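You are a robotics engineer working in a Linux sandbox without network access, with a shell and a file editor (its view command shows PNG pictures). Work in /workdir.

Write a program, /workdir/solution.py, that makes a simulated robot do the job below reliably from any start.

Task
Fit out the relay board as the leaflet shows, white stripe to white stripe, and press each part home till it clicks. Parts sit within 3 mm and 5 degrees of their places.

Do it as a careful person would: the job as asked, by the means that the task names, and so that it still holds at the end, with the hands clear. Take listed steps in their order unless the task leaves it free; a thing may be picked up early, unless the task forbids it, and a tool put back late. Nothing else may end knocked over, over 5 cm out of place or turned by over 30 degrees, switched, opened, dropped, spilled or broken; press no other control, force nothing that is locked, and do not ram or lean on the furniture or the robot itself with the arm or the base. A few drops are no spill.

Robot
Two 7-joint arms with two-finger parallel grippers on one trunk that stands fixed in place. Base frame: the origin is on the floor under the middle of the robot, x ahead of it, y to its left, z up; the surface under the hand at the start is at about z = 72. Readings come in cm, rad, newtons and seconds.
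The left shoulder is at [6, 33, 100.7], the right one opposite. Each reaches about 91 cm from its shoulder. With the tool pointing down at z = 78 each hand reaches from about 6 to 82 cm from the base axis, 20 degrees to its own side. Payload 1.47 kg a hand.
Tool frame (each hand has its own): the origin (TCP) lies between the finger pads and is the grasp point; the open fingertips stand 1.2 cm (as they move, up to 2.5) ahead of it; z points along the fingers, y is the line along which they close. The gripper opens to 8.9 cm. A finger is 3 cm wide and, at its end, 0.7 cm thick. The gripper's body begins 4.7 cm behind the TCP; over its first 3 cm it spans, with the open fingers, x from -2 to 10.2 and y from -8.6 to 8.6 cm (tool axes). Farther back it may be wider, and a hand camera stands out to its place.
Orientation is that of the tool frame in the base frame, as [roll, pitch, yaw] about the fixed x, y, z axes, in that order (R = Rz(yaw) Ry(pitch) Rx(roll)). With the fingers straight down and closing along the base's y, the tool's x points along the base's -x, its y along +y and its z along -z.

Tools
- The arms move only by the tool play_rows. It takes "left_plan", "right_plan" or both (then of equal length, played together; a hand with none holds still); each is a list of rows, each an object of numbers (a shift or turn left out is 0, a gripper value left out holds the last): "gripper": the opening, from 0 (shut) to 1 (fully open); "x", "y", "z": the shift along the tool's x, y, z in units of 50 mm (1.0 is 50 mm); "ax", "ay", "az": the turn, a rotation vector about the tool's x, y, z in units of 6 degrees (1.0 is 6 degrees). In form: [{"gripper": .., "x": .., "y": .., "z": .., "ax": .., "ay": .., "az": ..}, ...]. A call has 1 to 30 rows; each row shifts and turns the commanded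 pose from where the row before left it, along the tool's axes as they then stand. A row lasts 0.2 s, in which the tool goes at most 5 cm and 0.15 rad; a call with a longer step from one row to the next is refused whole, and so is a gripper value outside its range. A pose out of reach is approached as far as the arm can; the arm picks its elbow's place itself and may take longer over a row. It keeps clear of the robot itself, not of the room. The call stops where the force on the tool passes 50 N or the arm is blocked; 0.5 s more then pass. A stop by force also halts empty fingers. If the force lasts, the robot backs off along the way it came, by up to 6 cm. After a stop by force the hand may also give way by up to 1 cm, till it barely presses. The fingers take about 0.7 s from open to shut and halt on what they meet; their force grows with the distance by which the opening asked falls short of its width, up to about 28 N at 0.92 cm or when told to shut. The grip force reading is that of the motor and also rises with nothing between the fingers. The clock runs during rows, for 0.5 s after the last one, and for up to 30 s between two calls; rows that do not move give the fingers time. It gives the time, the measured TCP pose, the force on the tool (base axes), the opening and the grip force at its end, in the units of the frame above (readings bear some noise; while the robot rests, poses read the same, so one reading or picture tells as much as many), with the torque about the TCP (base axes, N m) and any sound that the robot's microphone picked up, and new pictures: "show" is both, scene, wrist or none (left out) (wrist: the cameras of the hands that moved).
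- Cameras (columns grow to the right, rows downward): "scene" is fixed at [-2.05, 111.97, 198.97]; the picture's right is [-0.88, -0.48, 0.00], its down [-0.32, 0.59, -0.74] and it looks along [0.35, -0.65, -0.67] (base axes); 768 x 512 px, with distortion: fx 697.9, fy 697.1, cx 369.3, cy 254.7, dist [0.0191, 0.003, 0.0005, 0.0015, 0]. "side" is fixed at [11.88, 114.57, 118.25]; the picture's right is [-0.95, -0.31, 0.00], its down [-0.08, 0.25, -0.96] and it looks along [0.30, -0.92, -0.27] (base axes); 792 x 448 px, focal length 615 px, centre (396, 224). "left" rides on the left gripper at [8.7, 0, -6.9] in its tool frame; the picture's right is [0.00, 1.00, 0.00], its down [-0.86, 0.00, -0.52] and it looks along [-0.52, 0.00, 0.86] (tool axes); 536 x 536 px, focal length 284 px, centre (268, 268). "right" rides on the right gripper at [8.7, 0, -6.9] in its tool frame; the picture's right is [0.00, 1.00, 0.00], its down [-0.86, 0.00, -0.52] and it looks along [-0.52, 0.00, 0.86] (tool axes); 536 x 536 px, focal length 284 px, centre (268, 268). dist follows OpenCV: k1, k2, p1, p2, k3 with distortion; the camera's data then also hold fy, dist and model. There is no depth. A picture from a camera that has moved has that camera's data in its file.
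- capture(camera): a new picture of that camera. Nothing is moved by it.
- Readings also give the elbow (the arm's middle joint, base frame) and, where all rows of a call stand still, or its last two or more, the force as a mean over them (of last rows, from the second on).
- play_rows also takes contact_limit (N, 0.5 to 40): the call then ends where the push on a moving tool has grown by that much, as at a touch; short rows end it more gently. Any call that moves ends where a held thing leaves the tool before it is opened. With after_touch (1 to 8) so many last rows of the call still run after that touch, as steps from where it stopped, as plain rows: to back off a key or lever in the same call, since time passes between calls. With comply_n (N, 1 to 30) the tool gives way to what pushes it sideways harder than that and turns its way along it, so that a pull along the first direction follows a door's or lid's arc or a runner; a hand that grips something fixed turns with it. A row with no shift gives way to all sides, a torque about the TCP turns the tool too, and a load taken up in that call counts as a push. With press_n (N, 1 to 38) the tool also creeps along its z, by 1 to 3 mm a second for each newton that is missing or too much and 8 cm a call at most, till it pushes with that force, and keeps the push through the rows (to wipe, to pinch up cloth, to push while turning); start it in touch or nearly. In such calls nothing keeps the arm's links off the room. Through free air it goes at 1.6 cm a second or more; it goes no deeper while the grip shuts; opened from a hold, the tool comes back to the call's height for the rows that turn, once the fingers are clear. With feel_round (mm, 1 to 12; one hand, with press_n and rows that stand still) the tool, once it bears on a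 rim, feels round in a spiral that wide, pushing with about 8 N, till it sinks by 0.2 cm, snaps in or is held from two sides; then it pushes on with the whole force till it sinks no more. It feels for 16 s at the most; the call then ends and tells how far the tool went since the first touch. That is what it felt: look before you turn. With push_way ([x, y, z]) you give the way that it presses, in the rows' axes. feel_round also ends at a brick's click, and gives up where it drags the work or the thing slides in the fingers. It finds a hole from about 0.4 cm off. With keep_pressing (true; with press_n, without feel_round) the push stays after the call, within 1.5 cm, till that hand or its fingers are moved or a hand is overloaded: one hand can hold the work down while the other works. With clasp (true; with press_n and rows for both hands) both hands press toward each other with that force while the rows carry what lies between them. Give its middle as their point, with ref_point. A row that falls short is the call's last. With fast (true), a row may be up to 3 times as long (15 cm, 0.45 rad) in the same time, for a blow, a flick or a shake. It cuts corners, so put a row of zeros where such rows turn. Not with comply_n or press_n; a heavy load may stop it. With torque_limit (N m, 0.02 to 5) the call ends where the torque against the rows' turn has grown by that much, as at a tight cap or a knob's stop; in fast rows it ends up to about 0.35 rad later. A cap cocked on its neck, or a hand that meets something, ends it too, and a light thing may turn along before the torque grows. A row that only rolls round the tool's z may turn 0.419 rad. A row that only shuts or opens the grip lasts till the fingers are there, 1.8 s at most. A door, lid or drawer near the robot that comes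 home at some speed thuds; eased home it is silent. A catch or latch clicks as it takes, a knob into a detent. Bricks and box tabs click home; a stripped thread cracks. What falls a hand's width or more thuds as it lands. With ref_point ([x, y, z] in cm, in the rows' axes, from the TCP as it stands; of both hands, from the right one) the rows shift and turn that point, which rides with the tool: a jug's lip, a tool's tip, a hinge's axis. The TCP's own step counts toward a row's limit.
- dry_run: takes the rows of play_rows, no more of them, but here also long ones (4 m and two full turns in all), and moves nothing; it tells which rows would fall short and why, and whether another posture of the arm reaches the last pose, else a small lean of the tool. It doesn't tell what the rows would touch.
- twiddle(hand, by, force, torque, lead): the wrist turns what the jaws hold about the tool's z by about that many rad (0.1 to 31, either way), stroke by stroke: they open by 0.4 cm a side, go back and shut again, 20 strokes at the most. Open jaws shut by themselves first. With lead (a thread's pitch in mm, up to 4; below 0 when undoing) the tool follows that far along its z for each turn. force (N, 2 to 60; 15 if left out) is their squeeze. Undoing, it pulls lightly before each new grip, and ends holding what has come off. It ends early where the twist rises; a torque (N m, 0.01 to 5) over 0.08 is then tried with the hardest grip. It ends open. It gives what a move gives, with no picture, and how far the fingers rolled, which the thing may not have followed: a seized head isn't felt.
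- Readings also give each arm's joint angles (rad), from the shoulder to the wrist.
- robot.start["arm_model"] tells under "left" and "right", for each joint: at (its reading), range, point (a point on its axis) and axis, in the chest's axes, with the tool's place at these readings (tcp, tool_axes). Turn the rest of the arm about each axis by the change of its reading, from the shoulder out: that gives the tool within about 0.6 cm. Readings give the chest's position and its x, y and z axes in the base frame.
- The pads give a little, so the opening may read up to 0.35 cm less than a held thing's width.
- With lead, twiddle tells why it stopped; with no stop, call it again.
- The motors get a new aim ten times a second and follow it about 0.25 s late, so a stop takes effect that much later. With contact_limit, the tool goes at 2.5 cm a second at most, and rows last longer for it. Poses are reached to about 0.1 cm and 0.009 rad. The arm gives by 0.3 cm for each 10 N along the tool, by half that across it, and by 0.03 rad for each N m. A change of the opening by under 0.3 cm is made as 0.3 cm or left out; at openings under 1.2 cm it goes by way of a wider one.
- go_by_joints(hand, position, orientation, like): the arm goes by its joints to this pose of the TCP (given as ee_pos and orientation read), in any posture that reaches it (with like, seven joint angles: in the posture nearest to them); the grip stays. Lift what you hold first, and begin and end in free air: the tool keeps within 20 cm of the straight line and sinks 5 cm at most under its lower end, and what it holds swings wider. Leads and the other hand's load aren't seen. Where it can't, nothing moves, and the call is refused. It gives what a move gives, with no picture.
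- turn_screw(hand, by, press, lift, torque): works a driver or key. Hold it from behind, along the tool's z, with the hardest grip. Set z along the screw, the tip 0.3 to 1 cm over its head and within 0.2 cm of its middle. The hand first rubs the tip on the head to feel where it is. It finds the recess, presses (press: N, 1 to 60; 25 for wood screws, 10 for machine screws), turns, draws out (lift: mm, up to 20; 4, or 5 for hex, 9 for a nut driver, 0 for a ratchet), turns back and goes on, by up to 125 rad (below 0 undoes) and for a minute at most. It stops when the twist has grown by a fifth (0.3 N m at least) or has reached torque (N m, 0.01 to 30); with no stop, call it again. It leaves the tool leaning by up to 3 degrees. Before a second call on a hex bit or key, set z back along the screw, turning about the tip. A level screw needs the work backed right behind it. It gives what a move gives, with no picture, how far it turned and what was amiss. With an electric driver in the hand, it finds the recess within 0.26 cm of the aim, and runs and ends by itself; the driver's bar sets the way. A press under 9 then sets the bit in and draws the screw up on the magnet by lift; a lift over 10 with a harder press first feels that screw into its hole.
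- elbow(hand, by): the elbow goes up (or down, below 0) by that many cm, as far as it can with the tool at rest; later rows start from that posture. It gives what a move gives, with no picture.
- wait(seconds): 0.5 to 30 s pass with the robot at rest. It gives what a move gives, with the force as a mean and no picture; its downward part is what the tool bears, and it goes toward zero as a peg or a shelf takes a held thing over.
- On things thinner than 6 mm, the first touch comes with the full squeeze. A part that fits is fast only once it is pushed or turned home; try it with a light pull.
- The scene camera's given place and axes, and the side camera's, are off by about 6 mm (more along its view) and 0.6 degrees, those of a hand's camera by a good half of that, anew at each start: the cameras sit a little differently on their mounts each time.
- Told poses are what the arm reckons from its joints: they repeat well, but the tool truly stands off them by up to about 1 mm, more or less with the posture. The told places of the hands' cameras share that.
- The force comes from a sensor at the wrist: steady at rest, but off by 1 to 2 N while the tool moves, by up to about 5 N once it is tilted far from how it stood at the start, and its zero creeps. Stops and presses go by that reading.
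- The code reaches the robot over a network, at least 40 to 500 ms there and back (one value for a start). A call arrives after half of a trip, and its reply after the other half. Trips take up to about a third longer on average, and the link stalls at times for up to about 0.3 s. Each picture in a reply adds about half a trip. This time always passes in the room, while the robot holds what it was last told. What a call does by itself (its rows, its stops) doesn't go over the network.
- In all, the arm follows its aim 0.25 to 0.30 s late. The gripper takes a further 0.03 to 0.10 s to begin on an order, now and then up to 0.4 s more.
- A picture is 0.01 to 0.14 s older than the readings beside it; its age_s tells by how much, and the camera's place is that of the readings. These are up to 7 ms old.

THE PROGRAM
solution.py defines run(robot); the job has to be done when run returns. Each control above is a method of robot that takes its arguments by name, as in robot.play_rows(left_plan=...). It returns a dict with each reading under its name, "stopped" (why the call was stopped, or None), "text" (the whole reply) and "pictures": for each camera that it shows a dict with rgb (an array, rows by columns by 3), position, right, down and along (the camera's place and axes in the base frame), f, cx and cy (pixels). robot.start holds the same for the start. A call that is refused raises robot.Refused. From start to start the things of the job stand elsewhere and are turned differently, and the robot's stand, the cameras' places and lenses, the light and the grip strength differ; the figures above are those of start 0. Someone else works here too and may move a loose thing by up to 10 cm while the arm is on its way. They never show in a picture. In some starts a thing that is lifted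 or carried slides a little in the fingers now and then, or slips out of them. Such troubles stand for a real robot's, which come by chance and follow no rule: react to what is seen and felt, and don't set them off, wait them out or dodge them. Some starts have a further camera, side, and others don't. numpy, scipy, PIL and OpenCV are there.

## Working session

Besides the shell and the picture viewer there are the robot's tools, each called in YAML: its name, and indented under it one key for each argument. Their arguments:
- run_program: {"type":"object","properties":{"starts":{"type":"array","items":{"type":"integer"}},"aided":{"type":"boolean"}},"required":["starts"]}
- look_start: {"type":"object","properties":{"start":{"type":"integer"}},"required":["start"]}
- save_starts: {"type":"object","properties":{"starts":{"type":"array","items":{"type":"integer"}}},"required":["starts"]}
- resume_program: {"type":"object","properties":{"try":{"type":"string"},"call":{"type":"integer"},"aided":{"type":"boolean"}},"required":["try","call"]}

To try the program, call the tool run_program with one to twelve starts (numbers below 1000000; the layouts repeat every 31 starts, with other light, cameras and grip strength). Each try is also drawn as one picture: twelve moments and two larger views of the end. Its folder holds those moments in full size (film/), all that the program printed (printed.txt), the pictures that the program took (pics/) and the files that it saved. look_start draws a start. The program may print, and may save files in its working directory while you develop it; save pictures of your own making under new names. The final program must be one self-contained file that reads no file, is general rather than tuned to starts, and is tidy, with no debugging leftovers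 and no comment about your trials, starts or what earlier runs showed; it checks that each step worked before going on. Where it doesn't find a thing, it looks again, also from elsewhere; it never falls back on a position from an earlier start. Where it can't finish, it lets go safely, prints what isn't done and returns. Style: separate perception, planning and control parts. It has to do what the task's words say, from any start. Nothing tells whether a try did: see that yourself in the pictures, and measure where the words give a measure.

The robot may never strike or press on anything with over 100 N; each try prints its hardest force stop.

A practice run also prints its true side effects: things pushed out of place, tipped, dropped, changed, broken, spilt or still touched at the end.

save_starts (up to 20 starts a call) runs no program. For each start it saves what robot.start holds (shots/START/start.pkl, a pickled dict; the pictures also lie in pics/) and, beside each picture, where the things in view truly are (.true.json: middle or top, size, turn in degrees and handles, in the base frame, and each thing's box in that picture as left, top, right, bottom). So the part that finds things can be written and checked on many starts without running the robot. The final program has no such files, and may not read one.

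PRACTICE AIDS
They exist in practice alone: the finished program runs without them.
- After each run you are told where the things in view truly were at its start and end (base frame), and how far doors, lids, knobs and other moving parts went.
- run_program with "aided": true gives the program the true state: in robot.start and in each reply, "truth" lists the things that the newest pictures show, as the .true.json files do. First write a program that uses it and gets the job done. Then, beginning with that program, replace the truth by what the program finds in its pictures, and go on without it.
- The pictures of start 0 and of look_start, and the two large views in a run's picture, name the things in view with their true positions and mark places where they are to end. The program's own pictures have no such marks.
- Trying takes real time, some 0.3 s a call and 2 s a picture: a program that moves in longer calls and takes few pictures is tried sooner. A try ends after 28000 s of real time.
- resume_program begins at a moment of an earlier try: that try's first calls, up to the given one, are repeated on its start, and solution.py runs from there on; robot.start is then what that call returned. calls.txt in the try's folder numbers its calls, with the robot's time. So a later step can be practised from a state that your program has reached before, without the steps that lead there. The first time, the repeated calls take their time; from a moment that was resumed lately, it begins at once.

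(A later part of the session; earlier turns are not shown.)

```bash
cd /workdir; mkdir -p dev; cat > dev/lay.py <<'E'
import json,pickle,glob,numpy as np
def things(s):
    out={}
    for f in sorted(glob.glob(f'/workdir/shots/{s}/pics/*.true.json')):
        for t in json.load(open(f))['things']:
            out[(t['name'],tuple(t['centre']))]=t
    return list(out.values())
if __name__=='__main__':
  for s in range(31):
    d=pickle.load(open(f'/workdir/shots/{s}/start.pkl','rb'))
    print('==',s,d['left_ee_pos'],d['right_ee_pos'],{c:(p['rgb'].shape[:2],p['f']) for c,p in d['pictures'].items()},d['pictures']['scene']['position'])
    for t in things(s): print('    ',t['name'],t['centre'],t['size'],t['yaw'],t['tilt'],t['foot_top_z'], {k:v for k,v in t.items() if k not in('name','centre','size','yaw','tilt','foot_top_z','box')} or '')
E
python dev/lay.py | head -c 29000
```

```text
== 0 [45.44, 8.7, 105.23] [45.58, -27.1, 97.74] {'scene': ((512, 768), 697.9), 'right': ((536, 536), 284.1), 'left': ((536, 536), 284.1), 'side': ((448, 792), 615.4)} [ -2.05 111.97 198.97]
     red relay [63.4, -36.6, 73.4] [2.8, 2.8, 3.8] -24.0 90 [72.0, 74.8] 
     blue relay [51.3, 32.4, 73.4] [2.8, 2.8, 3.8] 69.0 90 [72.0, 74.8] 
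     blue relay [42.6, 10.5, 73.4] [2.8, 2.8, 3.8] -76.0 90 [72.0, 74.8] 
     blue relay [43.8, -24.5, 73.4] [2.8, 2.8, 3.8] -148.0 90 [72.0, 74.8] 
     terminal block [51.6, 17.5, 72.7] [2.6, 1.5, 3.2] -21.0 90 [72.0, 73.5] 
     yellow fuse [46.9, 5.2, 72.5] [3.0, 1.2, 3.3] -64.0 86 [71.8, 73.2] 
     large capacitor [75.1, -30.3, 73.5] [3.0, 3.0, 5.1] -149.0 90 [72.0, 75.0] 
     right parts holder [63.0, -24.5, 72.8] [11.0, 12.5, 1.6] -90.0 0 [72.0, 73.6] 
     left parts holder [63.0, 20.5, 72.8] [11.0, 12.5, 1.6] -90.0 0 [72.0, 73.6] 
== 1 [42.59, 18.23, 103.28] [41.12, -21.25, 107.31] {'scene': ((512, 768), 544.1), 'right': ((536, 536), 284.1), 'left': ((536, 536), 284.1), 'side': ((448, 792), 615.4)} [ 94.18  40.07 136.06]
     red relay [68.9, -17.9, 73.4] [2.8, 2.8, 3.8] -8.0 90 [72.0, 74.8] 
     blue relay [65.2, 11.3, 73.9] [2.8, 2.8, 3.8] 90.0 106 [72.0, 75.8] 
     blue relay [70.2, 13.1, 73.5] [2.8, 2.8, 3.8] 82.0 80 [71.8, 75.2] 
     blue relay [63.8, -38.3, 73.4] [2.8, 2.8, 3.8] 52.0 90 [72.0, 74.8] 
     terminal block [45.9, -2.4, 72.7] [2.6, 1.5, 3.2] 65.0 90 [72.0, 73.5] 
     yellow fuse [70.6, 2.8, 72.8] [3.0, 1.2, 3.3] 121.0 94 [72.0, 73.5] 
     large capacitor [61.4, -17.3, 73.5] [3.0, 3.0, 5.1] -84.0 90 [71.7, 75.2] 
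     left parts holder [58.0, 20.5, 72.8] [11.0, 12.5, 1.6] -90.0 0 [72.0, 73.6] 
     right parts holder [58.0, -24.5, 72.8] [11.0, 12.5, 1.6] -90.0 0 [72.0, 73.6] 
     new coil [56.5, 42.5, 74.5] [4.4, 5.0, 5.0] -65.0 0 [72.0, 77.0] 
== 2 [43.64, 15.37, 101.14] [45.27, -24.89, 100.45] {'scene': ((512, 768), 697.9), 'right': ((536, 536), 284.1), 'left': ((536, 536), 284.1), 'side': ((448, 792), 615.4)} [ 20.11  73.93 131.01]
     red relay [47.2, -12.8, 73.4] [2.8, 2.8, 3.8] 57.0 90 [72.0, 74.8] 
     blue relay [51.1, 11.1, 73.4] [2.8, 2.8, 3.8] 27.0 90 [72.0, 74.8] 
     blue relay [71.2, -14.6, 73.9] [2.8, 2.8, 3.8] -90.0 97 [72.3, 75.6] 
     blue relay [52.1, 3.5, 73.4] [2.8, 2.8, 3.8] -149.0 90 [72.0, 74.8] 
     terminal block [53.4, -3.1, 72.7] [2.6, 1.5, 3.2] -37.0 90 [72.0, 73.5] 
     yellow fuse [73.1, 34.2, 72.5] [3.0, 1.2, 3.3] -157.0 86 [71.8, 73.2] 
     large capacitor [44.3, -5.3, 73.5] [3.0, 3.0, 5.1] 141.0 90 [72.0, 75.0] 
     right parts holder [63.0, -24.5, 72.8] [11.0, 12.5, 1.6] -90.0 0 [72.0, 73.6] 
     left parts holder [63.0, 20.5, 72.8] [11.0, 12.5, 1.6] -90.0 0 [72.0, 73.6] 
     new coil [61.5, 42.5, 74.5] [4.4, 5.0, 5.0] -65.0 0 [72.0, 77.0] 
== 3 [44.51, 12.66, 102.07] [43.24, -16.46, 104.84] {'scene': ((512, 768), 645.1), 'right': ((536, 536), 284.1), 'left': ((536, 536), 284.1), 'side': ((448, 792), 615.4)} [ 37.51  54.6  152.54]
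     red relay [69.1, -22.0, 73.4] [2.8, 2.8, 3.8] -85.0 90 [72.0, 74.8] 
     blue relay [48.5, 2.3, 73.4] [2.8, 2.8, 3.8] 161.0 90 [72.0, 74.8] 
     blue relay [37.0, 19.3, 73.4] [2.8, 2.8, 3.8] 126.0 90 [72.0, 74.8] 
     blue relay [48.8, -10.3, 73.4] [2.8, 2.8, 3.8] 148.0 90 [72.0, 74.8] 
     terminal block [53.3, 11.6, 73.1] [2.6, 1.5, 3.2] -79.0 103 [72.0, 74.3] 
     yellow fuse [71.2, -7.7, 72.5] [3.0, 1.2, 3.3] 166.0 86 [71.8, 73.2] 
     large capacitor [63.6, -17.0, 73.5] [3.0, 3.0, 5.1] -98.0 90 [71.4, 75.6] 
     left parts holder [58.0, 20.5, 72.8] [11.0, 12.5, 1.6] -90.0 0 [72.0, 73.6] 
     right parts holder [58.0, -24.5, 72.8] [11.0, 12.5, 1.6] -90.0 0 [72.0, 73.6] 
     new coil [56.5, 42.5, 74.5] [4.4, 5.0, 5.0] -65.0 0 [72.0, 77.0] 
== 4 [45.14, 10.31, 98.07] [54.21, -35.19, 104.72] {'scene': ((512, 768), 580.2), 'right': ((536, 536), 284.1), 'left': ((536, 536), 284.1), 'side': ((448, 792), 615.4)} [ 29.03  69.22 137.05]
     red relay [52.6, -14.9, 73.7] [2.8, 2.8, 3.8] 179.0 96 [72.0, 75.4] 
     blue relay [37.9, 13.0, 73.4] [2.8, 2.8, 3.8] -174.0 90 [72.0, 74.8] 
     blue relay [43.8, 1.8, 73.4] [2.8, 2.8, 3.8] 37.0 90 [72.0, 74.8] 
     blue relay [72.4, -21.8, 73.4] [2.8, 2.8, 3.8] -10.0 90 [72.0, 74.8] 
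     terminal block [52.6, 34.0, 72.7] [2.6, 1.5, 3.2] 137.0 90 [72.0, 73.5] 
     yellow fuse [73.7, 26.5, 72.5] [3.0, 1.2, 3.3] 14.0 86 [71.8, 73.2] 
     large capacitor [52.8, -40.7, 73.5] [3.0, 3.0, 5.1] -34.0 90 [72.0, 75.0] 
     left parts holder [58.0, 20.5, 72.8] [11.0, 12.5, 1.6] -90.0 0 [72.0, 73.6] 
     right parts holder [58.0, -24.5, 72.8] [11.0, 12.5, 1.6] -90.0 0 [72.0, 73.6] 
     new coil [56.5, 42.5, 74.5] [4.4, 5.0, 5.0] -65.0 0 [72.0, 77.0] 
     filament spool [87.5, -37.5, 75.2] [20.0, 20.0, 6.4] -90.0 0 [72.0, 78.4] 
== 5 [48.76, 11.73, 99.97] [56.07, -24.07, 98.51] {'scene': ((512, 768), 697.9), 'right': ((536, 536), 284.1), 'left': ((536, 536), 284.1), 'side': ((448, 792), 615.4)} [ 10.33  83.21 165.64]
     red relay [75.0, -20.5, 73.4] [2.8, 2.8, 3.8] -175.0 90 [72.0, 74.8] 
     blue relay [74.5, 24.1, 73.4] [2.8, 2.8, 3.8] 59.0 90 [72.0, 74.8] 
     blue relay [50.9, 10.7, 73.4] [2.8, 2.8, 3.8] -117.0 90 [72.0, 74.8] 
     blue relay [51.4, -31.7, 73.4] [2.8, 2.8, 3.8] 113.0 90 [72.0, 74.8] 
     terminal block [51.0, 4.4, 72.7] [2.6, 1.5, 3.2] 160.0 90 [72.0, 73.5] 
     yellow fuse [52.0, -10.9, 72.5] [3.0, 1.2, 3.3] 45.0 86 [71.8, 73.2] 
     large capacitor [41.1, -14.2, 73.5] [3.0, 3.0, 5.1] 84.0 90 [72.0, 75.0] 
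     right parts holder [63.0, -24.5, 72.8] [11.0, 12.5, 1.6] -90.0 0 [72.0, 73.6] 
     left parts holder [63.0, 20.5, 72.8] [11.0, 12.5, 1.6] -90.0 0 [72.0, 73.6] 
     new coil [61.5, 42.5, 74.5] [4.4, 5.0, 5.0] -65.0 0 [72.0, 77.0] 
== 6 [45.58, 7.94, 98.66] [39.9, -23.51, 107.36] {'scene': ((512, 768), 697.9), 'right': ((536, 536), 284.1), 'left': ((536, 536), 284.1), 'side': ((448, 792), 615.4)} [ 10.79  86.09 160.69]
     red relay [71.0, -21.9, 73.4] [2.8, 2.8, 3.8] 19.0 90 [72.0, 74.8] 
     blue relay [71.8, 13.1, 73.4] [2.8, 2.8, 3.8] 121.0 90 [72.0, 74.8] 
     blue relay [42.4, 4.2, 73.4] [2.8, 2.8, 3.8] 9.0 90 [72.0, 74.8] 
     blue relay [42.2, -15.6, 73.4] [2.8, 2.8, 3.8] -74.0 90 [72.0, 74.8] 
     terminal block [48.6, -0.8, 72.7] [2.6, 1.5, 3.2] -26.0 90 [72.0, 73.5] 
     yellow fuse [40.6, 20.2, 72.5] [3.0, 1.2, 3.3] 126.0 86 [71.8, 73.2] 
     large capacitor [56.9, -25.8, 73.9] [3.0, 3.0, 5.1] -78.0 99 [72.0, 75.8] 
     left parts holder [58.0, 10.5, 72.8] [11.0, 12.5, 1.6] -90.0 0 [72.0, 73.6] 
     new coil [56.5, 32.5, 74.5] [4.4, 5.0, 5.0] -65.0 0 [72.0, 77.0] 
     right parts holder [58.0, -34.5, 72.8] [11.0, 12.5, 1.6] -90.0 0 [72.0, 73.6] 
== 7 [38.23, 8.48, 106.0] [47.52, -38.08, 103.15] {'scene': ((512, 768), 538.9), 'right': ((536, 536), 284.1), 'left': ((536, 536), 284.1), 'side': ((448, 792), 615.4)} [ 84.97 -46.98 154.17]
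     red relay [48.8, -20.1, 73.4] [2.8, 2.8, 3.8] 23.0 90 [72.0, 74.8] 
     blue relay [49.8, 15.3, 73.4] [2.8, 2.8, 3.8] -132.0 90 [72.0, 74.8] 
     blue relay [52.4, -10.1, 73.7] [2.8, 2.8, 3.8] 180.0 93 [72.0, 75.3] 
     blue relay [60.4, -30.3, 73.9] [2.8, 2.8, 3.8] -90.0 104 [72.0, 75.8] 
     terminal block [69.0, 15.7, 72.7] [2.6, 1.5, 3.2] 118.0 90 [72.0, 73.5] 
     yellow fuse [53.5, -3.6, 72.9] [3.0, 1.2, 3.3] -72.0 101 [72.0, 73.8] 
     large capacitor [43.2, -22.2, 73.5] [3.0, 3.0, 5.1] -82.0 90 [72.0, 75.0] 
     right parts holder [58.0, -39.5, 72.8] [11.0, 12.5, 1.6] -90.0 0 [72.0, 73.6] 
     left parts holder [58.0, 5.5, 72.8] [11.0, 12.5, 1.6] -90.0 0 [72.0, 73.6] 
     new coil [56.5, 27.5, 74.5] [4.4, 5.0, 5.0] -65.0 0 [72.0, 77.0] 
== 8 [43.77, 15.06, 104.96] [39.48, -24.12, 105.44] {'scene': ((512, 768), 541.5), 'right': ((536, 536), 284.1), 'left': ((536, 536), 284.1), 'side': ((448, 792), 615.4)} [ 92.73  30.86 157.72]
     red relay [63.1, -45.7, 73.4] [2.8, 2.8, 3.8] 179.0 90 [72.0, 74.8] 
     blue relay [56.1, 28.8, 73.4] [2.8, 2.8, 3.8] 79.0 90 [72.0, 74.8] 
     blue relay [41.5, 22.1, 73.4] [2.8, 2.8, 3.8] 6.0 90 [72.0, 74.8] 
     blue relay [68.8, -29.0, 73.4] [2.8, 2.8, 3.8] 98.0 90 [72.0, 74.8] 
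     terminal block [45.5, 6.7, 72.7] [2.6, 1.5, 3.2] 104.0 90 [72.0, 73.5] 
     yellow fuse [73.2, 18.7, 72.5] [3.0, 1.2, 3.3] 18.0 86 [71.8, 73.2] 
     large capacitor [42.5, -9.0, 73.5] [3.0, 3.0, 5.1] -179.0 90 [72.0, 75.0] 
     left parts holder [58.0, 15.5, 72.8] [11.0, 12.5, 1.6] -90.0 0 [72.0, 73.6] 
     right parts holder [58.0, -29.5, 72.8] [11.0, 12.5, 1.6] -90.0 0 [72.0, 73.6] 
     new coil [56.5, 37.5, 74.5] [4.4, 5.0, 5.0] -65.0 0 [72.0, 77.0] 
== 9 [42.94, 17.44, 105.79] [54.13, -23.0, 99.83] {'scene': ((512, 768), 561.1), 'right': ((536, 536), 284.1), 'left': ((536, 536), 284.1), 'side': ((448, 792), 615.4)} [ 47.74  74.48 141.42]
     red relay [71.4, -38.6, 73.4] [2.8, 2.8, 3.8] -158.0 90 [72.0, 74.8] 
     blue relay [47.5, 11.0, 73.4] [2.8, 2.8, 3.8] -121.0 90 [72.0, 74.8] 
     blue relay [46.2, 32.5, 73.4] [2.8, 2.8, 3.8] 109.0 90 [72.0, 74.8] 
     blue relay [52.5, -3.6, 73.4] [2.8, 2.8, 3.8] -168.0 90 [72.0, 74.8] 
     terminal block [49.5, 2.2, 72.7] [2.6, 1.5, 3.2] 172.0 90 [72.0, 73.5] 
     yellow fuse [66.4, 10.6, 73.0] [3.0, 1.2, 3.3] 179.0 100 [72.2, 73.9] 
     large capacitor [70.3, -14.9, 73.9] [3.0, 3.0, 5.1] -177.0 90 [72.4, 75.4] 
     right parts holder [63.0, -24.5, 72.8] [11.0, 12.5, 1.6] -90.0 0 [72.0, 73.6] 
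     left parts holder [63.0, 20.5, 72.8] [11.0, 12.5, 1.6] -90.0 0 [72.0, 73.6] 
     new coil [61.5, 42.5, 74.5] [4.4, 5.0, 5.0] -65.0 0 [72.0, 77.0] 
== 10 [54.66, 20.96, 96.42] [40.71, -22.03, 102.8] {'scene': ((512, 768), 697.9), 'right': ((536, 536), 284.1), 'left': ((536, 536), 284.1), 'side': ((448, 792), 563.6)} [  4.51  35.16 141.98]
     red relay [67.8, -32.0, 73.4] [2.8, 2.8, 3.8] -179.0 90 [72.0, 74.8] 
     blue relay [53.0, 0.4, 73.8] [2.8, 2.8, 3.8] -178.0 104 [72.0, 75.6] 
     blue relay [67.4, 23.8, 73.4] [2.8, 2.8, 3.8] 79.0 90 [72.0, 74.8] 
     blue relay [47.0, -15.8, 73.4] [2.8, 2.8, 3.8] 87.0 90 [72.0, 74.8] 
     terminal block [58.9, 6.1, 73.3] [2.6, 1.5, 3.2] 163.0 108 [72.0, 74.6] 
     yellow fuse [52.5, -9.5, 72.9] [3.0, 1.2, 3.3] -100.0 102 [72.0, 73.8] 
     large capacitor [58.2, -21.6, 73.7] [3.0, 3.0, 5.1] -139.0 80 [71.5, 75.9] 
     left parts holder [58.0, 15.5, 72.8] [11.0, 12.5, 1.6] -90.0 0 [72.0, 73.6] 
     new coil [56.5, 37.5, 74.5] [4.4, 5.0, 5.0] -65.0 0 [72.0, 77.0] 
     right parts holder [58.0, -29.5, 72.8] [11.0, 12.5, 1.6] -90.0 0 [72.0, 73.6] 
     leaflet [82.5, 2.4, 85.3] [42.0, 19.3, 26.5] -85.0 0 [72.0, 98.5] 
== 11 [45.11, 10.59, 104.04] [45.39, -26.99, 97.91] {'scene': ((512, 768), 697.9), 'right': ((536, 536), 284.1), 'left': ((536, 536), 284.1), 'side': ((448, 792), 531.8)} [ 93.4   52.01 184.84]
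     red relay [50.9, -12.6, 73.4] [2.8, 2.8, 3.8] -42.0 90 [72.0, 74.8] 
     blue relay [39.3, 25.1, 73.4] [2.8, 2.8, 3.8] 45.0 90 [72.0, 74.8] 
     blue relay [46.6, -3.7, 73.4] [2.8, 2.8, 3.8] 73.0 90 [72.0, 74.8] 
     blue relay [47.2, -23.1, 73.4] [2.8, 2.8, 3.8] 155.0 90 [72.0, 74.8] 
     terminal block [47.9, 9.4, 72.7] [2.6, 1.5, 3.2] 134.0 90 [72.0, 73.5] 
     yellow fuse [40.8, 1.4, 72.5] [3.0, 1.2, 3.3] -93.0 86 [71.8, 73.2] 
     large capacitor [61.4, -39.9, 73.5] [3.0, 3.0, 5.1] 88.0 90 [72.0, 75.0] 
     right parts holder [58.0, -24.5, 72.8] [11.0, 12.5, 1.6] -90.0 0 [72.0, 73.6] 
     left parts holder [58.0, 20.5, 72.8] [11.0, 12.5, 1.6] -90.0 0 [72.0, 73.6] 
== 12 [41.27, 21.18, 107.36] [41.49, -20.55, 105.75] {'scene': ((512, 768), 684.0), 'right': ((536, 536), 284.1), 'left': ((536, 536), 284.1), 'side': ((448, 792), 615.4)} [ 35.25  69.81 128.39]
     red relay [69.0, -15.2, 73.8] [2.8, 2.8, 3.8] -69.0 90 [72.4, 75.2] 
     blue relay [42.7, 19.9, 73.4] [2.8, 2.8, 3.8] -91.0 90 [72.0, 74.8] 
     blue relay [43.8, 6.1, 73.4] [2.8, 2.8, 3.8] -114.0 90 [72.0, 74.8] 
     blue relay [56.4, 2.6, 73.4] [2.8, 2.8, 3.8] 75.0 90 [72.0, 74.8] 
     terminal block [50.3, 19.2, 72.7] [2.6, 1.5, 3.2] -9.0 90 [72.0, 73.5] 
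     yellow fuse [51.0, 13.3, 72.5] [3.0, 1.2, 3.3] -32.0 86 [71.8, 73.2] 
     large capacitor [50.1, -6.7, 73.5] [3.0, 3.0, 5.1] 94.0 90 [72.0, 75.0] 
     right parts holder [63.0, -24.5, 72.8] [11.0, 12.5, 1.6] -90.0 0 [72.0, 73.6] 
     left parts holder [63.0, 20.5, 72.8] [11.0, 12.5, 1.6] -90.0 0 [72.0, 73.6] 
     new coil [61.5, 42.5, 74.5] [4.4, 5.0, 5.0] -65.0 0 [72.0, 77.0] 
== 13 [42.5, 18.23, 101.75] [39.74, -23.75, 107.37] {'scene': ((512, 768), 697.9), 'right': ((536, 536), 284.1), 'left': ((536, 536), 284.1), 'side': ((448, 792), 615.4)} [ -1.23  89.72 149.45]
     red relay [43.6, -28.2, 73.4] [2.8, 2.8, 3.8] 71.0 90 [72.0, 74.8] 
     blue relay [67.6, 17.7, 73.4] [2.8, 2.8, 3.8] 76.0 90 [72.0, 74.8] 
     blue relay [44.7, 21.9, 73.4] [2.8, 2.8, 3.8] -31.0 90 [72.0, 74.8] 
     blue relay [69.6, -34.1, 73.4] [2.8, 2.8, 3.8] -130.0 90 [72.0, 74.8] 
     terminal block [40.6, 7.4, 72.7] [2.6, 1.5, 3.2] -77.0 90 [72.0, 73.5] 
     yellow fuse [74.0, 2.6, 72.5] [3.0, 1.2, 3.3] -126.0 86 [71.8, 73.2] 
     large capacitor [47.0, -7.4, 73.5] [3.0, 3.0, 5.1] -107.0 90 [72.0, 75.0] 
     left parts holder [58.0, 10.5, 72.8] [11.0, 12.5, 1.6] -90.0 0 [72.0, 73.6] 
     new coil [56.5, 32.5, 74.5] [4.4, 5.0, 5.0] -65.0 0 [72.0, 77.0] 
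     right parts holder [58.0, -34.5, 72.8] [11.0, 12.5, 1.6] -90.0 0 [72.0, 73.6] 
     star knob [56.2, 55.0, 80.3] [3.1, 2.9, 1.8] -90.0 0 [79.4, 81.2] 
== 14 [43.33, 16.23, 104.16] [41.45, -20.72, 106.43] {'scene': ((512, 768), 565.1), 'right': ((536, 536), 284.1), 'left': ((536, 536), 284.1), 'side': ((448, 792), 615.4)} [ 66.65  49.36 159.02]
     red relay [72.3, -36.9, 73.4] [2.8, 2.8, 3.8] 171.0 90 [72.0, 74.8] 
     blue relay [45.9, 25.9, 73.4] [2.8, 2.8, 3.8] -124.0 90 [72.0, 74.8] 
     blue relay [70.8, 9.7, 73.4] [2.8, 2.8, 3.8] -72.0 90 [72.0, 74.8] 
     blue relay [73.6, -29.8, 73.4] [2.8, 2.8, 3.8] -164.0 90 [72.0, 74.8] 
     terminal block [43.3, 9.4, 72.7] [2.6, 1.5, 3.2] 104.0 90 [72.0, 73.5] 
     yellow fuse [59.9, 26.1, 72.5] [3.0, 1.2, 3.3] -2.0 86 [71.8, 73.2] 
     large capacitor [41.8, -12.8, 73.5] [3.0, 3.0, 5.1] -173.0 90 [71.5, 75.5] 
     left parts holder [58.0, 15.5, 72.8] [11.0, 12.5, 1.6] -90.0 0 [72.0, 73.6] 
     right parts holder [58.0, -29.5, 72.8] [11.0, 12.5, 1.6] -90.0 0 [72.0, 73.6] 
     new coil [56.5, 37.5, 74.5] [4.4, 5.0, 5.0] -65.0 0 [72.0, 77.0] 
== 15 [56.63, 16.8, 97.42] [46.06, -18.89, 97.26] {'scene': ((512, 768), 554.7), 'right': ((536, 536), 284.1), 'left': ((536, 536), 284.1), 'side': ((448, 792), 615.4)} [ 87.67  36.11 159.52]
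     red relay [54.7, -36.8, 73.4] [2.8, 2.8, 3.8] -163.0 90 [72.0, 74.8] 
     blue relay [50.3, 6.8, 73.4] [2.8, 2.8, 3.8] 165.0 90 [72.0, 74.8] 
     blue relay [56.9, 0.9, 73.4] [2.8, 2.8, 3.8] 173.0 90 [72.0, 74.8] 
     blue relay [53.1, -8.9, 73.4] [2.8, 2.8, 3.8] -13.0 90 [72.0, 74.8] 
     terminal block [53.2, 24.9, 72.7] [2.6, 1.5, 3.2] 176.0 90 [72.0, 73.5] 
     yellow fuse [75.8, 14.8, 72.5] [3.0, 1.2, 3.3] -127.0 86 [71.8, 73.2] 
     large capacitor [77.8, -17.0, 73.5] [3.0, 3.0, 5.1] -39.0 90 [71.4, 75.6] 
     left parts holder [63.0, 20.5, 72.8] [11.0, 12.5, 1.6] -90.0 0 [72.0, 73.6] 
     right parts holder [63.0, -24.5, 72.8] [11.0, 12.5, 1.6] -90.0 0 [72.0, 73.6] 
     new coil [61.5, 42.5, 74.5] [4.4, 5.0, 5.0] -65.0 0 [72.0, 77.0] 
     leaflet [90.5, 1.2, 85.3] [42.0, 19.3, 26.5] -94.0 0 [72.0, 98.5] 
== 16 [44.96, 10.97, 104.72] [41.05, -21.35, 102.56] {'scene': ((512, 768), 518.1), 'right': ((536, 536), 284.1), 'left': ((536, 536), 284.1), 'side': ((448, 792), 615.4)} [ 80.71  32.28 154.17]
     red relay [36.9, -10.1, 73.4] [2.8, 2.8, 3.8] 80.0 90 [72.0, 74.8] 
     blue relay [47.0, 3.5, 73.4] [2.8, 2.8, 3.8] 3.0 90 [72.0, 74.8] 
     blue relay [68.2, 14.8, 73.4] [2.8, 2.8, 3.8] 157.0 90 [72.0, 74.8] 
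     blue relay [58.6, -39.3, 73.4] [2.8, 2.8, 3.8] -149.0 90 [72.0, 74.8] 
     terminal block [34.8, 5.7, 72.7] [2.6, 1.5, 3.2] -168.0 90 [72.0, 73.5] 
     yellow fuse [52.1, -6.4, 72.7] [3.0, 1.2, 3.3] -155.0 92 [72.0, 73.5] 
     large capacitor [37.3, -27.7, 73.5] [3.0, 3.0, 5.1] -118.0 90 [72.0, 75.0] 
     left parts holder [58.0, 15.5, 72.8] [11.0, 12.5, 1.6] -90.0 0 [72.0, 73.6] 
     right parts holder [58.0, -29.5, 72.8] [11.0, 12.5, 1.6] -90.0 0 [72.0, 73.6] 
     new coil [56.5, 37.5, 74.5] [4.4, 5.0, 5.0] -65.0 0 [72.0, 77.0] 
== 17 [44.79, 11.55, 98.43] [34.31, -18.76, 102.21] {'scene': ((512, 768), 546.0), 'right': ((536, 536), 284.1), 'left': ((536, 536), 284.1), 'side': ((448, 792), 615.4)} [ 77.24  46.41 155.63]
     red relay [76.8, -18.6, 73.4] [2.8, 2.8, 3.8] -15.0 90 [72.0, 74.8] 
     blue relay [70.5, 25.3, 73.4] [2.8, 2.8, 3.8] 85.0 90 [72.0, 74.8] 
     blue relay [46.6, 3.5, 73.4] [2.8, 2.8, 3.8] -114.0 90 [72.0, 74.8] 
     blue relay [72.6, -27.9, 73.4] [2.8, 2.8, 3.8] 166.0 90 [72.0, 74.8] 
     terminal block [46.2, 12.1, 72.7] [2.6, 1.5, 3.2] 109.0 90 [72.0, 73.5] 
     yellow fuse [49.0, -8.7, 72.5] [3.0, 1.2, 3.3] -105.0 86 [71.8, 73.2] 
     large capacitor [47.8, -15.3, 73.5] [3.0, 3.0, 5.1] -106.0 90 [72.0, 75.0] 
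     left parts holder [58.0, 20.5, 72.8] [11.0, 12.5, 1.6] -90.0 0 [72.0, 73.6] 
     right parts holder [58.0, -24.5, 72.8] [11.0, 12.5, 1.6] -90.0 0 [72.0, 73.6] 
     new coil [56.5, 42.5, 74.5] [4.4, 5.0, 5.0] -65.0 0 [72.0, 77.0] 
     leaflet [86.3, 7.5, 85.3] [42.0, 19.3, 26.5] -87.0 0 [72.0, 98.5] 
== 18 [45.26, 9.52, 101.54] [40.77, -22.0, 102.56] {'scene': ((512, 768), 697.9), 'right': ((536, 536), 284.1), 'left': ((536, 536), 284.1), 'side': ((448, 792), 615.4)} [ 18.13  55.58 134.72]
     red relay [59.8, -15.3, 73.8] [2.8, 2.8, 3.8] -123.0 90 [72.4, 75.2] 
     blue relay [40.1, 11.7, 73.4] [2.8, 2.8, 3.8] 132.0 90 [72.0, 74.8] 
     blue relay [46.5, 4.5, 73.4] [2.8, 2.8, 3.8] -175.0 90 [72.0, 74.8] 
     blue relay [62.9, -35.7, 73.4] [2.8, 2.8, 3.8] 154.0 90 [72.0, 74.8] 
     terminal block [48.0, -5.7, 72.7] [2.6, 1.5, 3.2] -145.0 90 [72.0, 73.5] 
     yellow fuse [60.4, 10.6, 73.0] [3.0, 1.2, 3.3] -177.0 100 [72.2, 73.9] 
     large capacitor [46.2, -25.5, 73.5] [3.0, 3.0, 5.1] -53.0 90 [72.0, 75.0] 
     left parts holder [58.0, 20.5, 72.8] [11.0, 12.5, 1.6] -90.0 0 [72.0, 73.6] 
     right parts holder [58.0, -24.5, 72.8] [11.0, 12.5, 1.6] -90.0 0 [72.0, 73.6] 
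     leaflet [82.5, 2.4, 85.3] [42.0, 19.3, 26.5] -89.0 0 [72.0, 98.5] 
     new coil [56.5, 42.5, 74.5] [4.4, 5.0, 5.0] -65.0 0 [72.0, 77.0] 
== 19 [45.94, 5.67, 96.49] [43.85, -30.43, 104.9] {'scene': ((512, 768), 697.9), 'right': ((536, 536), 284.1), 'left': ((536, 536), 284.1), 'side': ((448, 792), 615.4)} [5.0000e-02 8.3430e+01 1.4688e+02]
     red relay [46.9, -29.7, 73.4] [2.8, 2.8, 3.8] -26.0 90 [72.0, 74.8] 
     blue relay [46.1, 8.2, 73.4] [2.8, 2.8, 3.8] -71.0 90 [72.0, 74.8] 
     blue relay [61.0, -20.3, 73.9] [2.8, 2.8, 3.8] -90.0 101 [72.0, 75.8] 
     blue relay [72.2, -27.6, 73.4] [2.8, 2.8, 3.8] -5.0 90 [72.0, 74.8] 
     terminal block [52.2, -3.4, 73.0] [2.6, 1.5, 3.2] -155.0 93 [72.0, 74.0] 
     yellow fuse [38.0, 12.3, 72.5] [3.0, 1.2, 3.3] 81.0 86 [71.8, 73.2] 
     large capacitor [41.2, -1.9, 73.5] [3.0, 3.0, 5.1] -94.0 90 [72.0, 75.0] 
     left parts holder [58.0, 15.5, 72.8] [11.0, 12.5, 1.6] -90.0 0 [72.0, 73.6] 
     right parts holder [58.0, -29.5, 72.8] [11.0, 12.5, 1.6] -90.0 0 [72.0, 73.6] 
     new coil [56.5, 37.5, 74.5] [4.4, 5.0, 5.0] -65.0 0 [72.0, 77.0] 
     leaflet [85.2, -2.3, 85.3] [42.0, 19.3, 26.5] -87.0 0 [72.0, 98.5] 
== 20 [46.26, -1.22, 101.51] [40.31, -49.78, 104.24] {'scene': ((512, 768), 676.5), 'right': ((536, 536), 284.1), 'left': ((536, 536), 284.1), 'side': ((448, 792), 615.4)} [ 16.85  52.72 133.9 ]
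     red relay [42.7, -45.0, 73.4] [2.8, 2.8, 3.8] 180.0 90 [72.0, 74.8] 
     blue relay [70.6, 8.9, 73.4] [2.8, 2.8, 3.8] -60.0 90 [72.0, 74.8] 
     blue relay [70.8, -3.0, 73.6] [2.8, 2.8, 3.8] -3.0 90 [72.0, 75.2] 
     blue relay [59.2, -25.3, 73.9] [2.8, 2.8, 3.8] -90.0 107 [72.0, 75.8] 
     terminal block [39.4, -11.4, 72.7] [2.6, 1.5, 3.2] 179.0 90 [72.0, 73.5] 
     yellow fuse [45.5, -21.8, 72.5] [3.0, 1.2, 3.3] 17.0 86 [71.8, 73.2] 
     large capacitor [44.6, -37.0, 73.5] [3.0, 3.0, 5.1] -107.0 90 [72.0, 75.0] 
     left parts holder [58.0, 10.5, 72.8] [11.0, 12.5, 1.6] -90.0 0 [72.0, 73.6] 
     right parts holder [58.0, -34.5, 72.8] [11.0, 12.5, 1.6] -90.0 0 [72.0, 73.6] 
     new coil [56.5, 32.5, 74.5] [4.4, 5.0, 5.0] -65.0 0 [72.0, 77.0] 
     leaflet [86.2, -3.1, 85.3] [42.0, 19.3, 26.5] -86.0 0 [72.0, 98.5] 
== 21 [45.0, 10.79, 99.2] [51.13, -30.3, 100.94] {'scene': ((512, 768), 578.8), 'right': ((536, 536), 284.1), 'left': ((536, 536), 284.1), 'side': ((448, 792), 615.4)} [ 91.28  44.31 138.45]
     red relay [72.4, -20.7, 73.8] [2.8, 2.8, 3.8] -93.0 93 [72.0, 75.6] 
     blue relay [51.4, 1.9, 73.4] [2.8, 2.8, 3.8] 78.0 90 [72.0, 74.8] 
     blue relay [48.2, -9.3, 73.4] [2.8, 2.8, 3.8] 53.0 90 [72.0, 74.8] 
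     blue relay [52.8, -15.7, 73.4] [2.8, 2.8, 3.8] 163.0 90 [72.0, 74.8] 
     terminal block [73.2, 14.3, 72.7] [2.6, 1.5, 3.2] 110.0 90 [72.0, 73.5] 
     yellow fuse [51.4, 7.5, 72.5] [3.0, 1.2, 3.3] -169.0 86 [71.8, 73.2] 
     large capacitor [72.0, -43.2, 73.5] [3.0, 3.0, 5.1] 119.0 90 [72.0, 75.0] 
     right parts holder [63.0, -29.5, 72.8] [11.0, 12.5, 1.6] -90.0 0 [72.0, 73.6] 
     left parts holder [63.0, 15.5, 72.8] [11.0, 12.5, 1.6] -90.0 0 [72.0, 73.6] 
     new coil [61.5, 37.5, 74.5] [4.4, 5.0, 5.0] -65.0 0 [72.0, 77.0] 
== 22 [43.83, 14.83, 105.08] [46.6, -24.84, 97.04] {'scene': ((512, 768), 697.9), 'right': ((536, 536), 284.1), 'left': ((536, 536), 284.1), 'side': ((448, 792), 615.4)} [ 15.31  58.64 138.24]
     red relay [49.6, -26.7, 73.4] [2.8, 2.8, 3.8] 155.0 90 [72.0, 74.8] 
     blue relay [51.7, 8.6, 73.4] [2.8, 2.8, 3.8] 131.0 90 [72.0, 74.8] 
     blue relay [67.6, 28.6, 73.4] [2.8, 2.8, 3.8] -169.0 90 [72.0, 74.8] 
     blue relay [51.6, -13.4, 73.4] [2.8, 2.8, 3.8] -45.0 90 [72.0, 74.8] 
     terminal block [72.9, 7.8, 72.7] [2.6, 1.5, 3.2] -151.0 90 [72.0, 73.5] 
     yellow fuse [53.4, -6.8, 72.5] [3.0, 1.2, 3.3] -96.0 86 [71.8, 73.2] 
     large capacitor [74.2, -22.5, 73.5] [3.0, 3.0, 5.1] 114.0 90 [72.0, 75.0] 
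     right parts holder [63.0, -29.5, 72.8] [11.0, 12.5, 1.6] -90.0 0 [72.0, 73.6] 
     left parts holder [63.0, 15.5, 72.8] [11.0, 12.5, 1.6] -90.0 0 [72.0, 73.6] 
     new coil [61.5, 37.5, 74.5] [4.4, 5.0, 5.0] -65.0 0 [72.0, 77.0] 
== 23 [44.04, 14.24, 103.88] [47.62, -28.92, 99.29] {'scene': ((512, 768), 616.0), 'right': ((536, 536), 284.1), 'left': ((536, 536), 284.1), 'side': ((448, 792), 615.4)} [ 33.03  67.81 134.93]
     red relay [46.4, -24.2, 73.4] [2.8, 2.8, 3.8] 0.0 90 [72.0, 74.8] 
     blue relay [54.1, 27.4, 73.4] [2.8, 2.8, 3.8] -146.0 90 [72.0, 74.8] 
     blue relay [43.7, -17.5, 73.4] [2.8, 2.8, 3.8] 91.0 90 [72.0, 74.8] 
     blue relay [60.7, -39.6, 73.4] [2.8, 2.8, 3.8] -54.0 90 [72.0, 74.8] 
     terminal block [78.4, 21.4, 72.7] [2.6, 1.5, 3.2] 26.0 90 [72.0, 73.5] 
     yellow fuse [39.6, -7.5, 72.5] [3.0, 1.2, 3.3] 60.0 86 [71.8, 73.2] 
     large capacitor [46.4, -2.0, 73.5] [3.0, 3.0, 5.1] -25.0 90 [72.0, 75.0] 
     right parts holder [58.0, -29.5, 72.8] [11.0, 12.5, 1.6] -90.0 0 [72.0, 73.6] 
     left parts holder [58.0, 15.5, 72.8] [11.0, 12.5, 1.6] -90.0 0 [72.0, 73.6] 
     new coil [56.5, 37.5, 74.5] [4.4, 5.0, 5.0] -65.0 0 [72.0, 77.0] 
== 24 [42.6, 18.12, 102.87] [33.99, -19.44, 99.2] {'scene': ((512, 768), 658.2), 'right': ((536, 536), 284.1), 'left': ((536, 536), 284.1), 'side': ((448, 792), 615.4)} [ 24.04  71.13 134.77]
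     red relay [70.6, -14.8, 73.9] [2.8, 2.8, 3.8] -90.0 97 [72.2, 75.6] 
     blue relay [56.4, -2.8, 73.4] [2.8, 2.8, 3.8] 102.0 90 [72.0, 74.8] 
     blue relay [57.2, 6.7, 73.6] [2.8, 2.8, 3.8] 174.0 90 [72.0, 75.2] 
     blue relay [73.3, -21.1, 73.4] [2.8, 2.8, 3.8] -132.0 90 [72.0, 74.8] 
     terminal block [48.3, 5.6, 72.7] [2.6, 1.5, 3.2] 154.0 90 [72.0, 73.5] 
     yellow fuse [60.5, 31.3, 72.5] [3.0, 1.2, 3.3] 120.0 86 [71.8, 73.2] 
     large capacitor [48.1, -2.3, 73.5] [3.0, 3.0, 5.1] -46.0 90 [72.0, 75.0] 
     left parts holder [63.0, 20.5, 72.8] [11.0, 12.5, 1.6] -90.0 0 [72.0, 73.6] 
     right parts holder [63.0, -24.5, 72.8] [11.0, 12.5, 1.6] -90.0 0 [72.0, 73.6] 
     new coil [61.5, 42.5, 74.5] [4.4, 5.0, 5.0] -65.0 0 [72.0, 77.0] 
== 25 [37.37, 11.75, 107.28] [43.0, -16.99, 99.75] {'scene': ((512, 768), 654.8), 'right': ((536, 536), 284.1), 'left': ((536, 536), 284.1), 'side': ((448, 792), 615.4)} [ 10.34  65.27 143.63]
     red relay [41.9, -23.0, 73.4] [2.8, 2.8, 3.8] -172.0 90 [72.0, 74.8] 
     blue relay [51.4, 9.4, 73.5] [2.8, 2.8, 3.8] 161.0 80 [71.8, 75.2] 
     blue relay [49.1, 35.6, 73.4] [2.8, 2.8, 3.8] 179.0 90 [72.0, 74.8] 
     blue relay [40.1, -3.3, 73.4] [2.8, 2.8, 3.8] -118.0 90 [72.0, 74.8] 
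     terminal block [46.4, -15.2, 72.7] [2.6, 1.5, 3.2] 145.0 90 [72.0, 73.5] 
     yellow fuse [51.6, -7.3, 72.5] [3.0, 1.2, 3.3] 6.0 86 [71.8, 73.2] 
     large capacitor [49.6, -11.5, 73.5] [3.0, 3.0, 5.1] 169.0 90 [71.5, 75.6] 
     right parts holder [58.0, -24.5, 72.8] [11.0, 12.5, 1.6] -90.0 0 [72.0, 73.6] 
     left parts holder [58.0, 20.5, 72.8] [11.0, 12.5, 1.6] -90.0 0 [72.0, 73.6] 
== 26 [43.72, 15.19, 102.26] [40.38, -22.68, 103.8] {'scene': ((512, 768), 628.5), 'right': ((536, 536), 284.1), 'left': ((536, 536), 284.1), 'side': ((448, 792), 615.4)} [ 37.56  69.02 136.77]
     red relay [73.1, -20.4, 73.4] [2.8, 2.8, 3.8] 57.0 90 [72.0, 74.8] 
     blue relay [76.1, 17.9, 73.4] [2.8, 2.8, 3.8] -138.0 90 [72.0, 74.8] 
     blue relay [39.6, 18.7, 73.4] [2.8, 2.8, 3.8] -125.0 90 [72.0, 74.8] 
     blue relay [58.0, -8.7, 73.8] [2.8, 2.8, 3.8] -178.0 104 [72.0, 75.6] 
     terminal block [50.9, 11.2, 72.7] [2.6, 1.5, 3.2] 54.0 90 [72.0, 73.5] 
     yellow fuse [72.2, 11.8, 72.8] [3.0, 1.2, 3.3] 117.0 91 [72.0, 73.7] 
     large capacitor [38.8, -15.2, 73.5] [3.0, 3.0, 5.1] 14.0 90 [72.0, 75.0] 
     left parts holder [63.0, 20.5, 72.8] [11.0, 12.5, 1.6] -90.0 0 [72.0, 73.6] 
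     right parts holder [63.0, -24.5, 72.8] [11.0, 12.5, 1.6] -90.0 0 [72.0, 73.6] 
     new coil [61.5, 42.5, 74.5] [4.4, 5.0, 5.0] -65.0 0 [72.0, 77.0] 
== 27 [49.4, 19.73, 98.17] [48.07, -23.18, 99.82] {'scene': ((512, 768), 579.9), 'right': ((536, 536), 284.1), 'left': ((536, 536), 284.1), 'side': ((448, 792), 615.4)} [ 97.48  44.79 135.77]
     red relay [59.6, -37.6, 73.4] [2.8, 2.8, 3.8] 37.0 90 [72.0, 74.8] 
     blue relay [69.4, 22.1, 73.4] [2.8, 2.8, 3.8] -93.0 90 [72.0, 74.8] 
     blue relay [52.3, 7.3, 73.6] [2.8, 2.8, 3.8] -179.0 91 [72.0, 75.2] 
     blue relay [45.6, 5.8, 73.4] [2.8, 2.8, 3.8] 92.0 90 [72.0, 74.8] 
     terminal block [58.1, 12.1, 73.0] [2.6, 1.5, 3.2] 59.0 83 [71.9, 74.2] 
     yellow fuse [68.4, 15.1, 72.5] [3.0, 1.2, 3.3] 119.0 86 [71.8, 73.2] 
     large capacitor [49.2, -10.0, 73.5] [3.0, 3.0, 5.1] -79.0 90 [72.0, 75.0] 
     left parts holder [58.0, 20.5, 72.8] [11.0, 12.5, 1.6] -90.0 0 [72.0, 73.6] 
     right parts holder [58.0, -24.5, 72.8] [11.0, 12.5, 1.6] -90.0 0 [72.0, 73.6] 
     new coil [56.5, 42.5, 74.5] [4.4, 5.0, 5.0] -65.0 0 [72.0, 77.0] 
== 28 [60.87, 22.77, 97.7] [43.39, -16.15, 104.08] {'scene': ((512, 768), 563.3), 'right': ((536, 536), 284.1), 'left': ((536, 536), 284.1), 'side': ((448, 792), 615.4)} [ 97.26  41.6  143.16]
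     red relay [48.9, -6.5, 73.4] [2.8, 2.8, 3.8] -8.0 90 [72.0, 74.8] 
     blue relay [49.2, 16.4, 73.4] [2.8, 2.8, 3.8] -176.0 90 [72.0, 74.8] 
     blue relay [54.8, 1.1, 73.4] [2.8, 2.8, 3.8] 117.0 90 [72.0, 74.8] 
     blue relay [53.8, -13.5, 73.4] [2.8, 2.8, 3.8] 30.0 90 [72.0, 74.8] 
     terminal block [73.5, 20.1, 72.7] [2.6, 1.5, 3.2] 64.0 90 [72.0, 73.5] 
     yellow fuse [75.0, 11.6, 72.8] [3.0, 1.2, 3.3] 129.0 98 [72.0, 73.6] 
     large capacitor [61.7, -17.0, 73.6] [3.0, 3.0, 5.1] -115.0 83 [71.3, 76.0] 
     left parts holder [63.0, 20.5, 72.8] [11.0, 12.5, 1.6] -90.0 0 [72.0, 73.6] 
     new coil [61.5, 42.5, 74.5] [4.4, 5.0, 5.0] -65.0 0 [72.0, 77.0] 
     right parts holder [63.0, -24.5, 72.8] [11.0, 12.5, 1.6] -90.0 0 [72.0, 73.6] 
     leaflet [90.5, 1.4, 85.3] [42.0, 19.3, 26.5] -93.0 0 [72.0, 98.5] 
== 29 [45.11, 10.25, 98.35] [33.63, -20.11, 97.09] {'scene': ((512, 768), 540.2), 'right': ((536, 536), 284.1), 'left': ((536, 536), 284.1), 'side': ((448, 792), 615.4)} [ 85.69  35.96 151.51]
     red relay [50.8, -40.6, 73.4] [2.8, 2.8, 3.8] -136.0 90 [72.0, 74.8] 
     blue relay [35.0, -0.1, 73.4] [2.8, 2.8, 3.8] -174.0 90 [72.0, 74.8] 
     blue relay [67.8, 15.6, 73.4] [2.8, 2.8, 3.8] 136.0 90 [72.0, 74.8] 
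     blue relay [43.5, -11.7, 73.4] [2.8, 2.8, 3.8] -2.0 90 [72.0, 74.8] 
     terminal block [58.0, 6.5, 73.1] [2.6, 1.5, 3.2] 56.0 90 [72.4, 73.9] 
     yellow fuse [46.6, 20.1, 72.5] [3.0, 1.2, 3.3] 69.0 86 [71.8, 73.2] 
     large capacitor [72.6, -35.1, 73.5] [3.0, 3.0, 5.1] -70.0 90 [72.0, 75.0] 
     left parts hol
```

```bash
cd /workdir; cat > dev/sheet.py <<'E'
import sys,pickle,numpy as np,cv2
def sheet(ims,cols,path,labels=None):
    h=max(i.shape[0] for i in ims); w=max(i.shape[1] for i in ims)
    rows=(len(ims)+cols-1)//cols
    S=np.zeros((rows*h,cols*w,3),np.uint8)
    for k,i in enumerate(ims):
        r,c=divmod(k,cols); S[r*h:r*h+i.shape[0],c*w:c*w+i.shape[1]]=i
        if labels: cv2.putText(S,str(labels[k]),(c*w+4,r*h+18),0,0.55,(255,255,0),2)
    cv2.imwrite(path,S[...,::-1])
if __name__=='__main__':
    for n,rg in enumerate([range(0,12),range(12,24),range(24,31)]):
        ims=[cv2.resize(pickle.load(open(f'shots/{s}/start.pkl','rb'))['pictures']['scene']['rgb'],(600,400),interpolation=cv2.INTER_AREA) for s in rg]
        sheet(ims,3,f'dev/scene{n}.png',list(rg))
E
python dev/sheet.py
```

```text
(no output)
```

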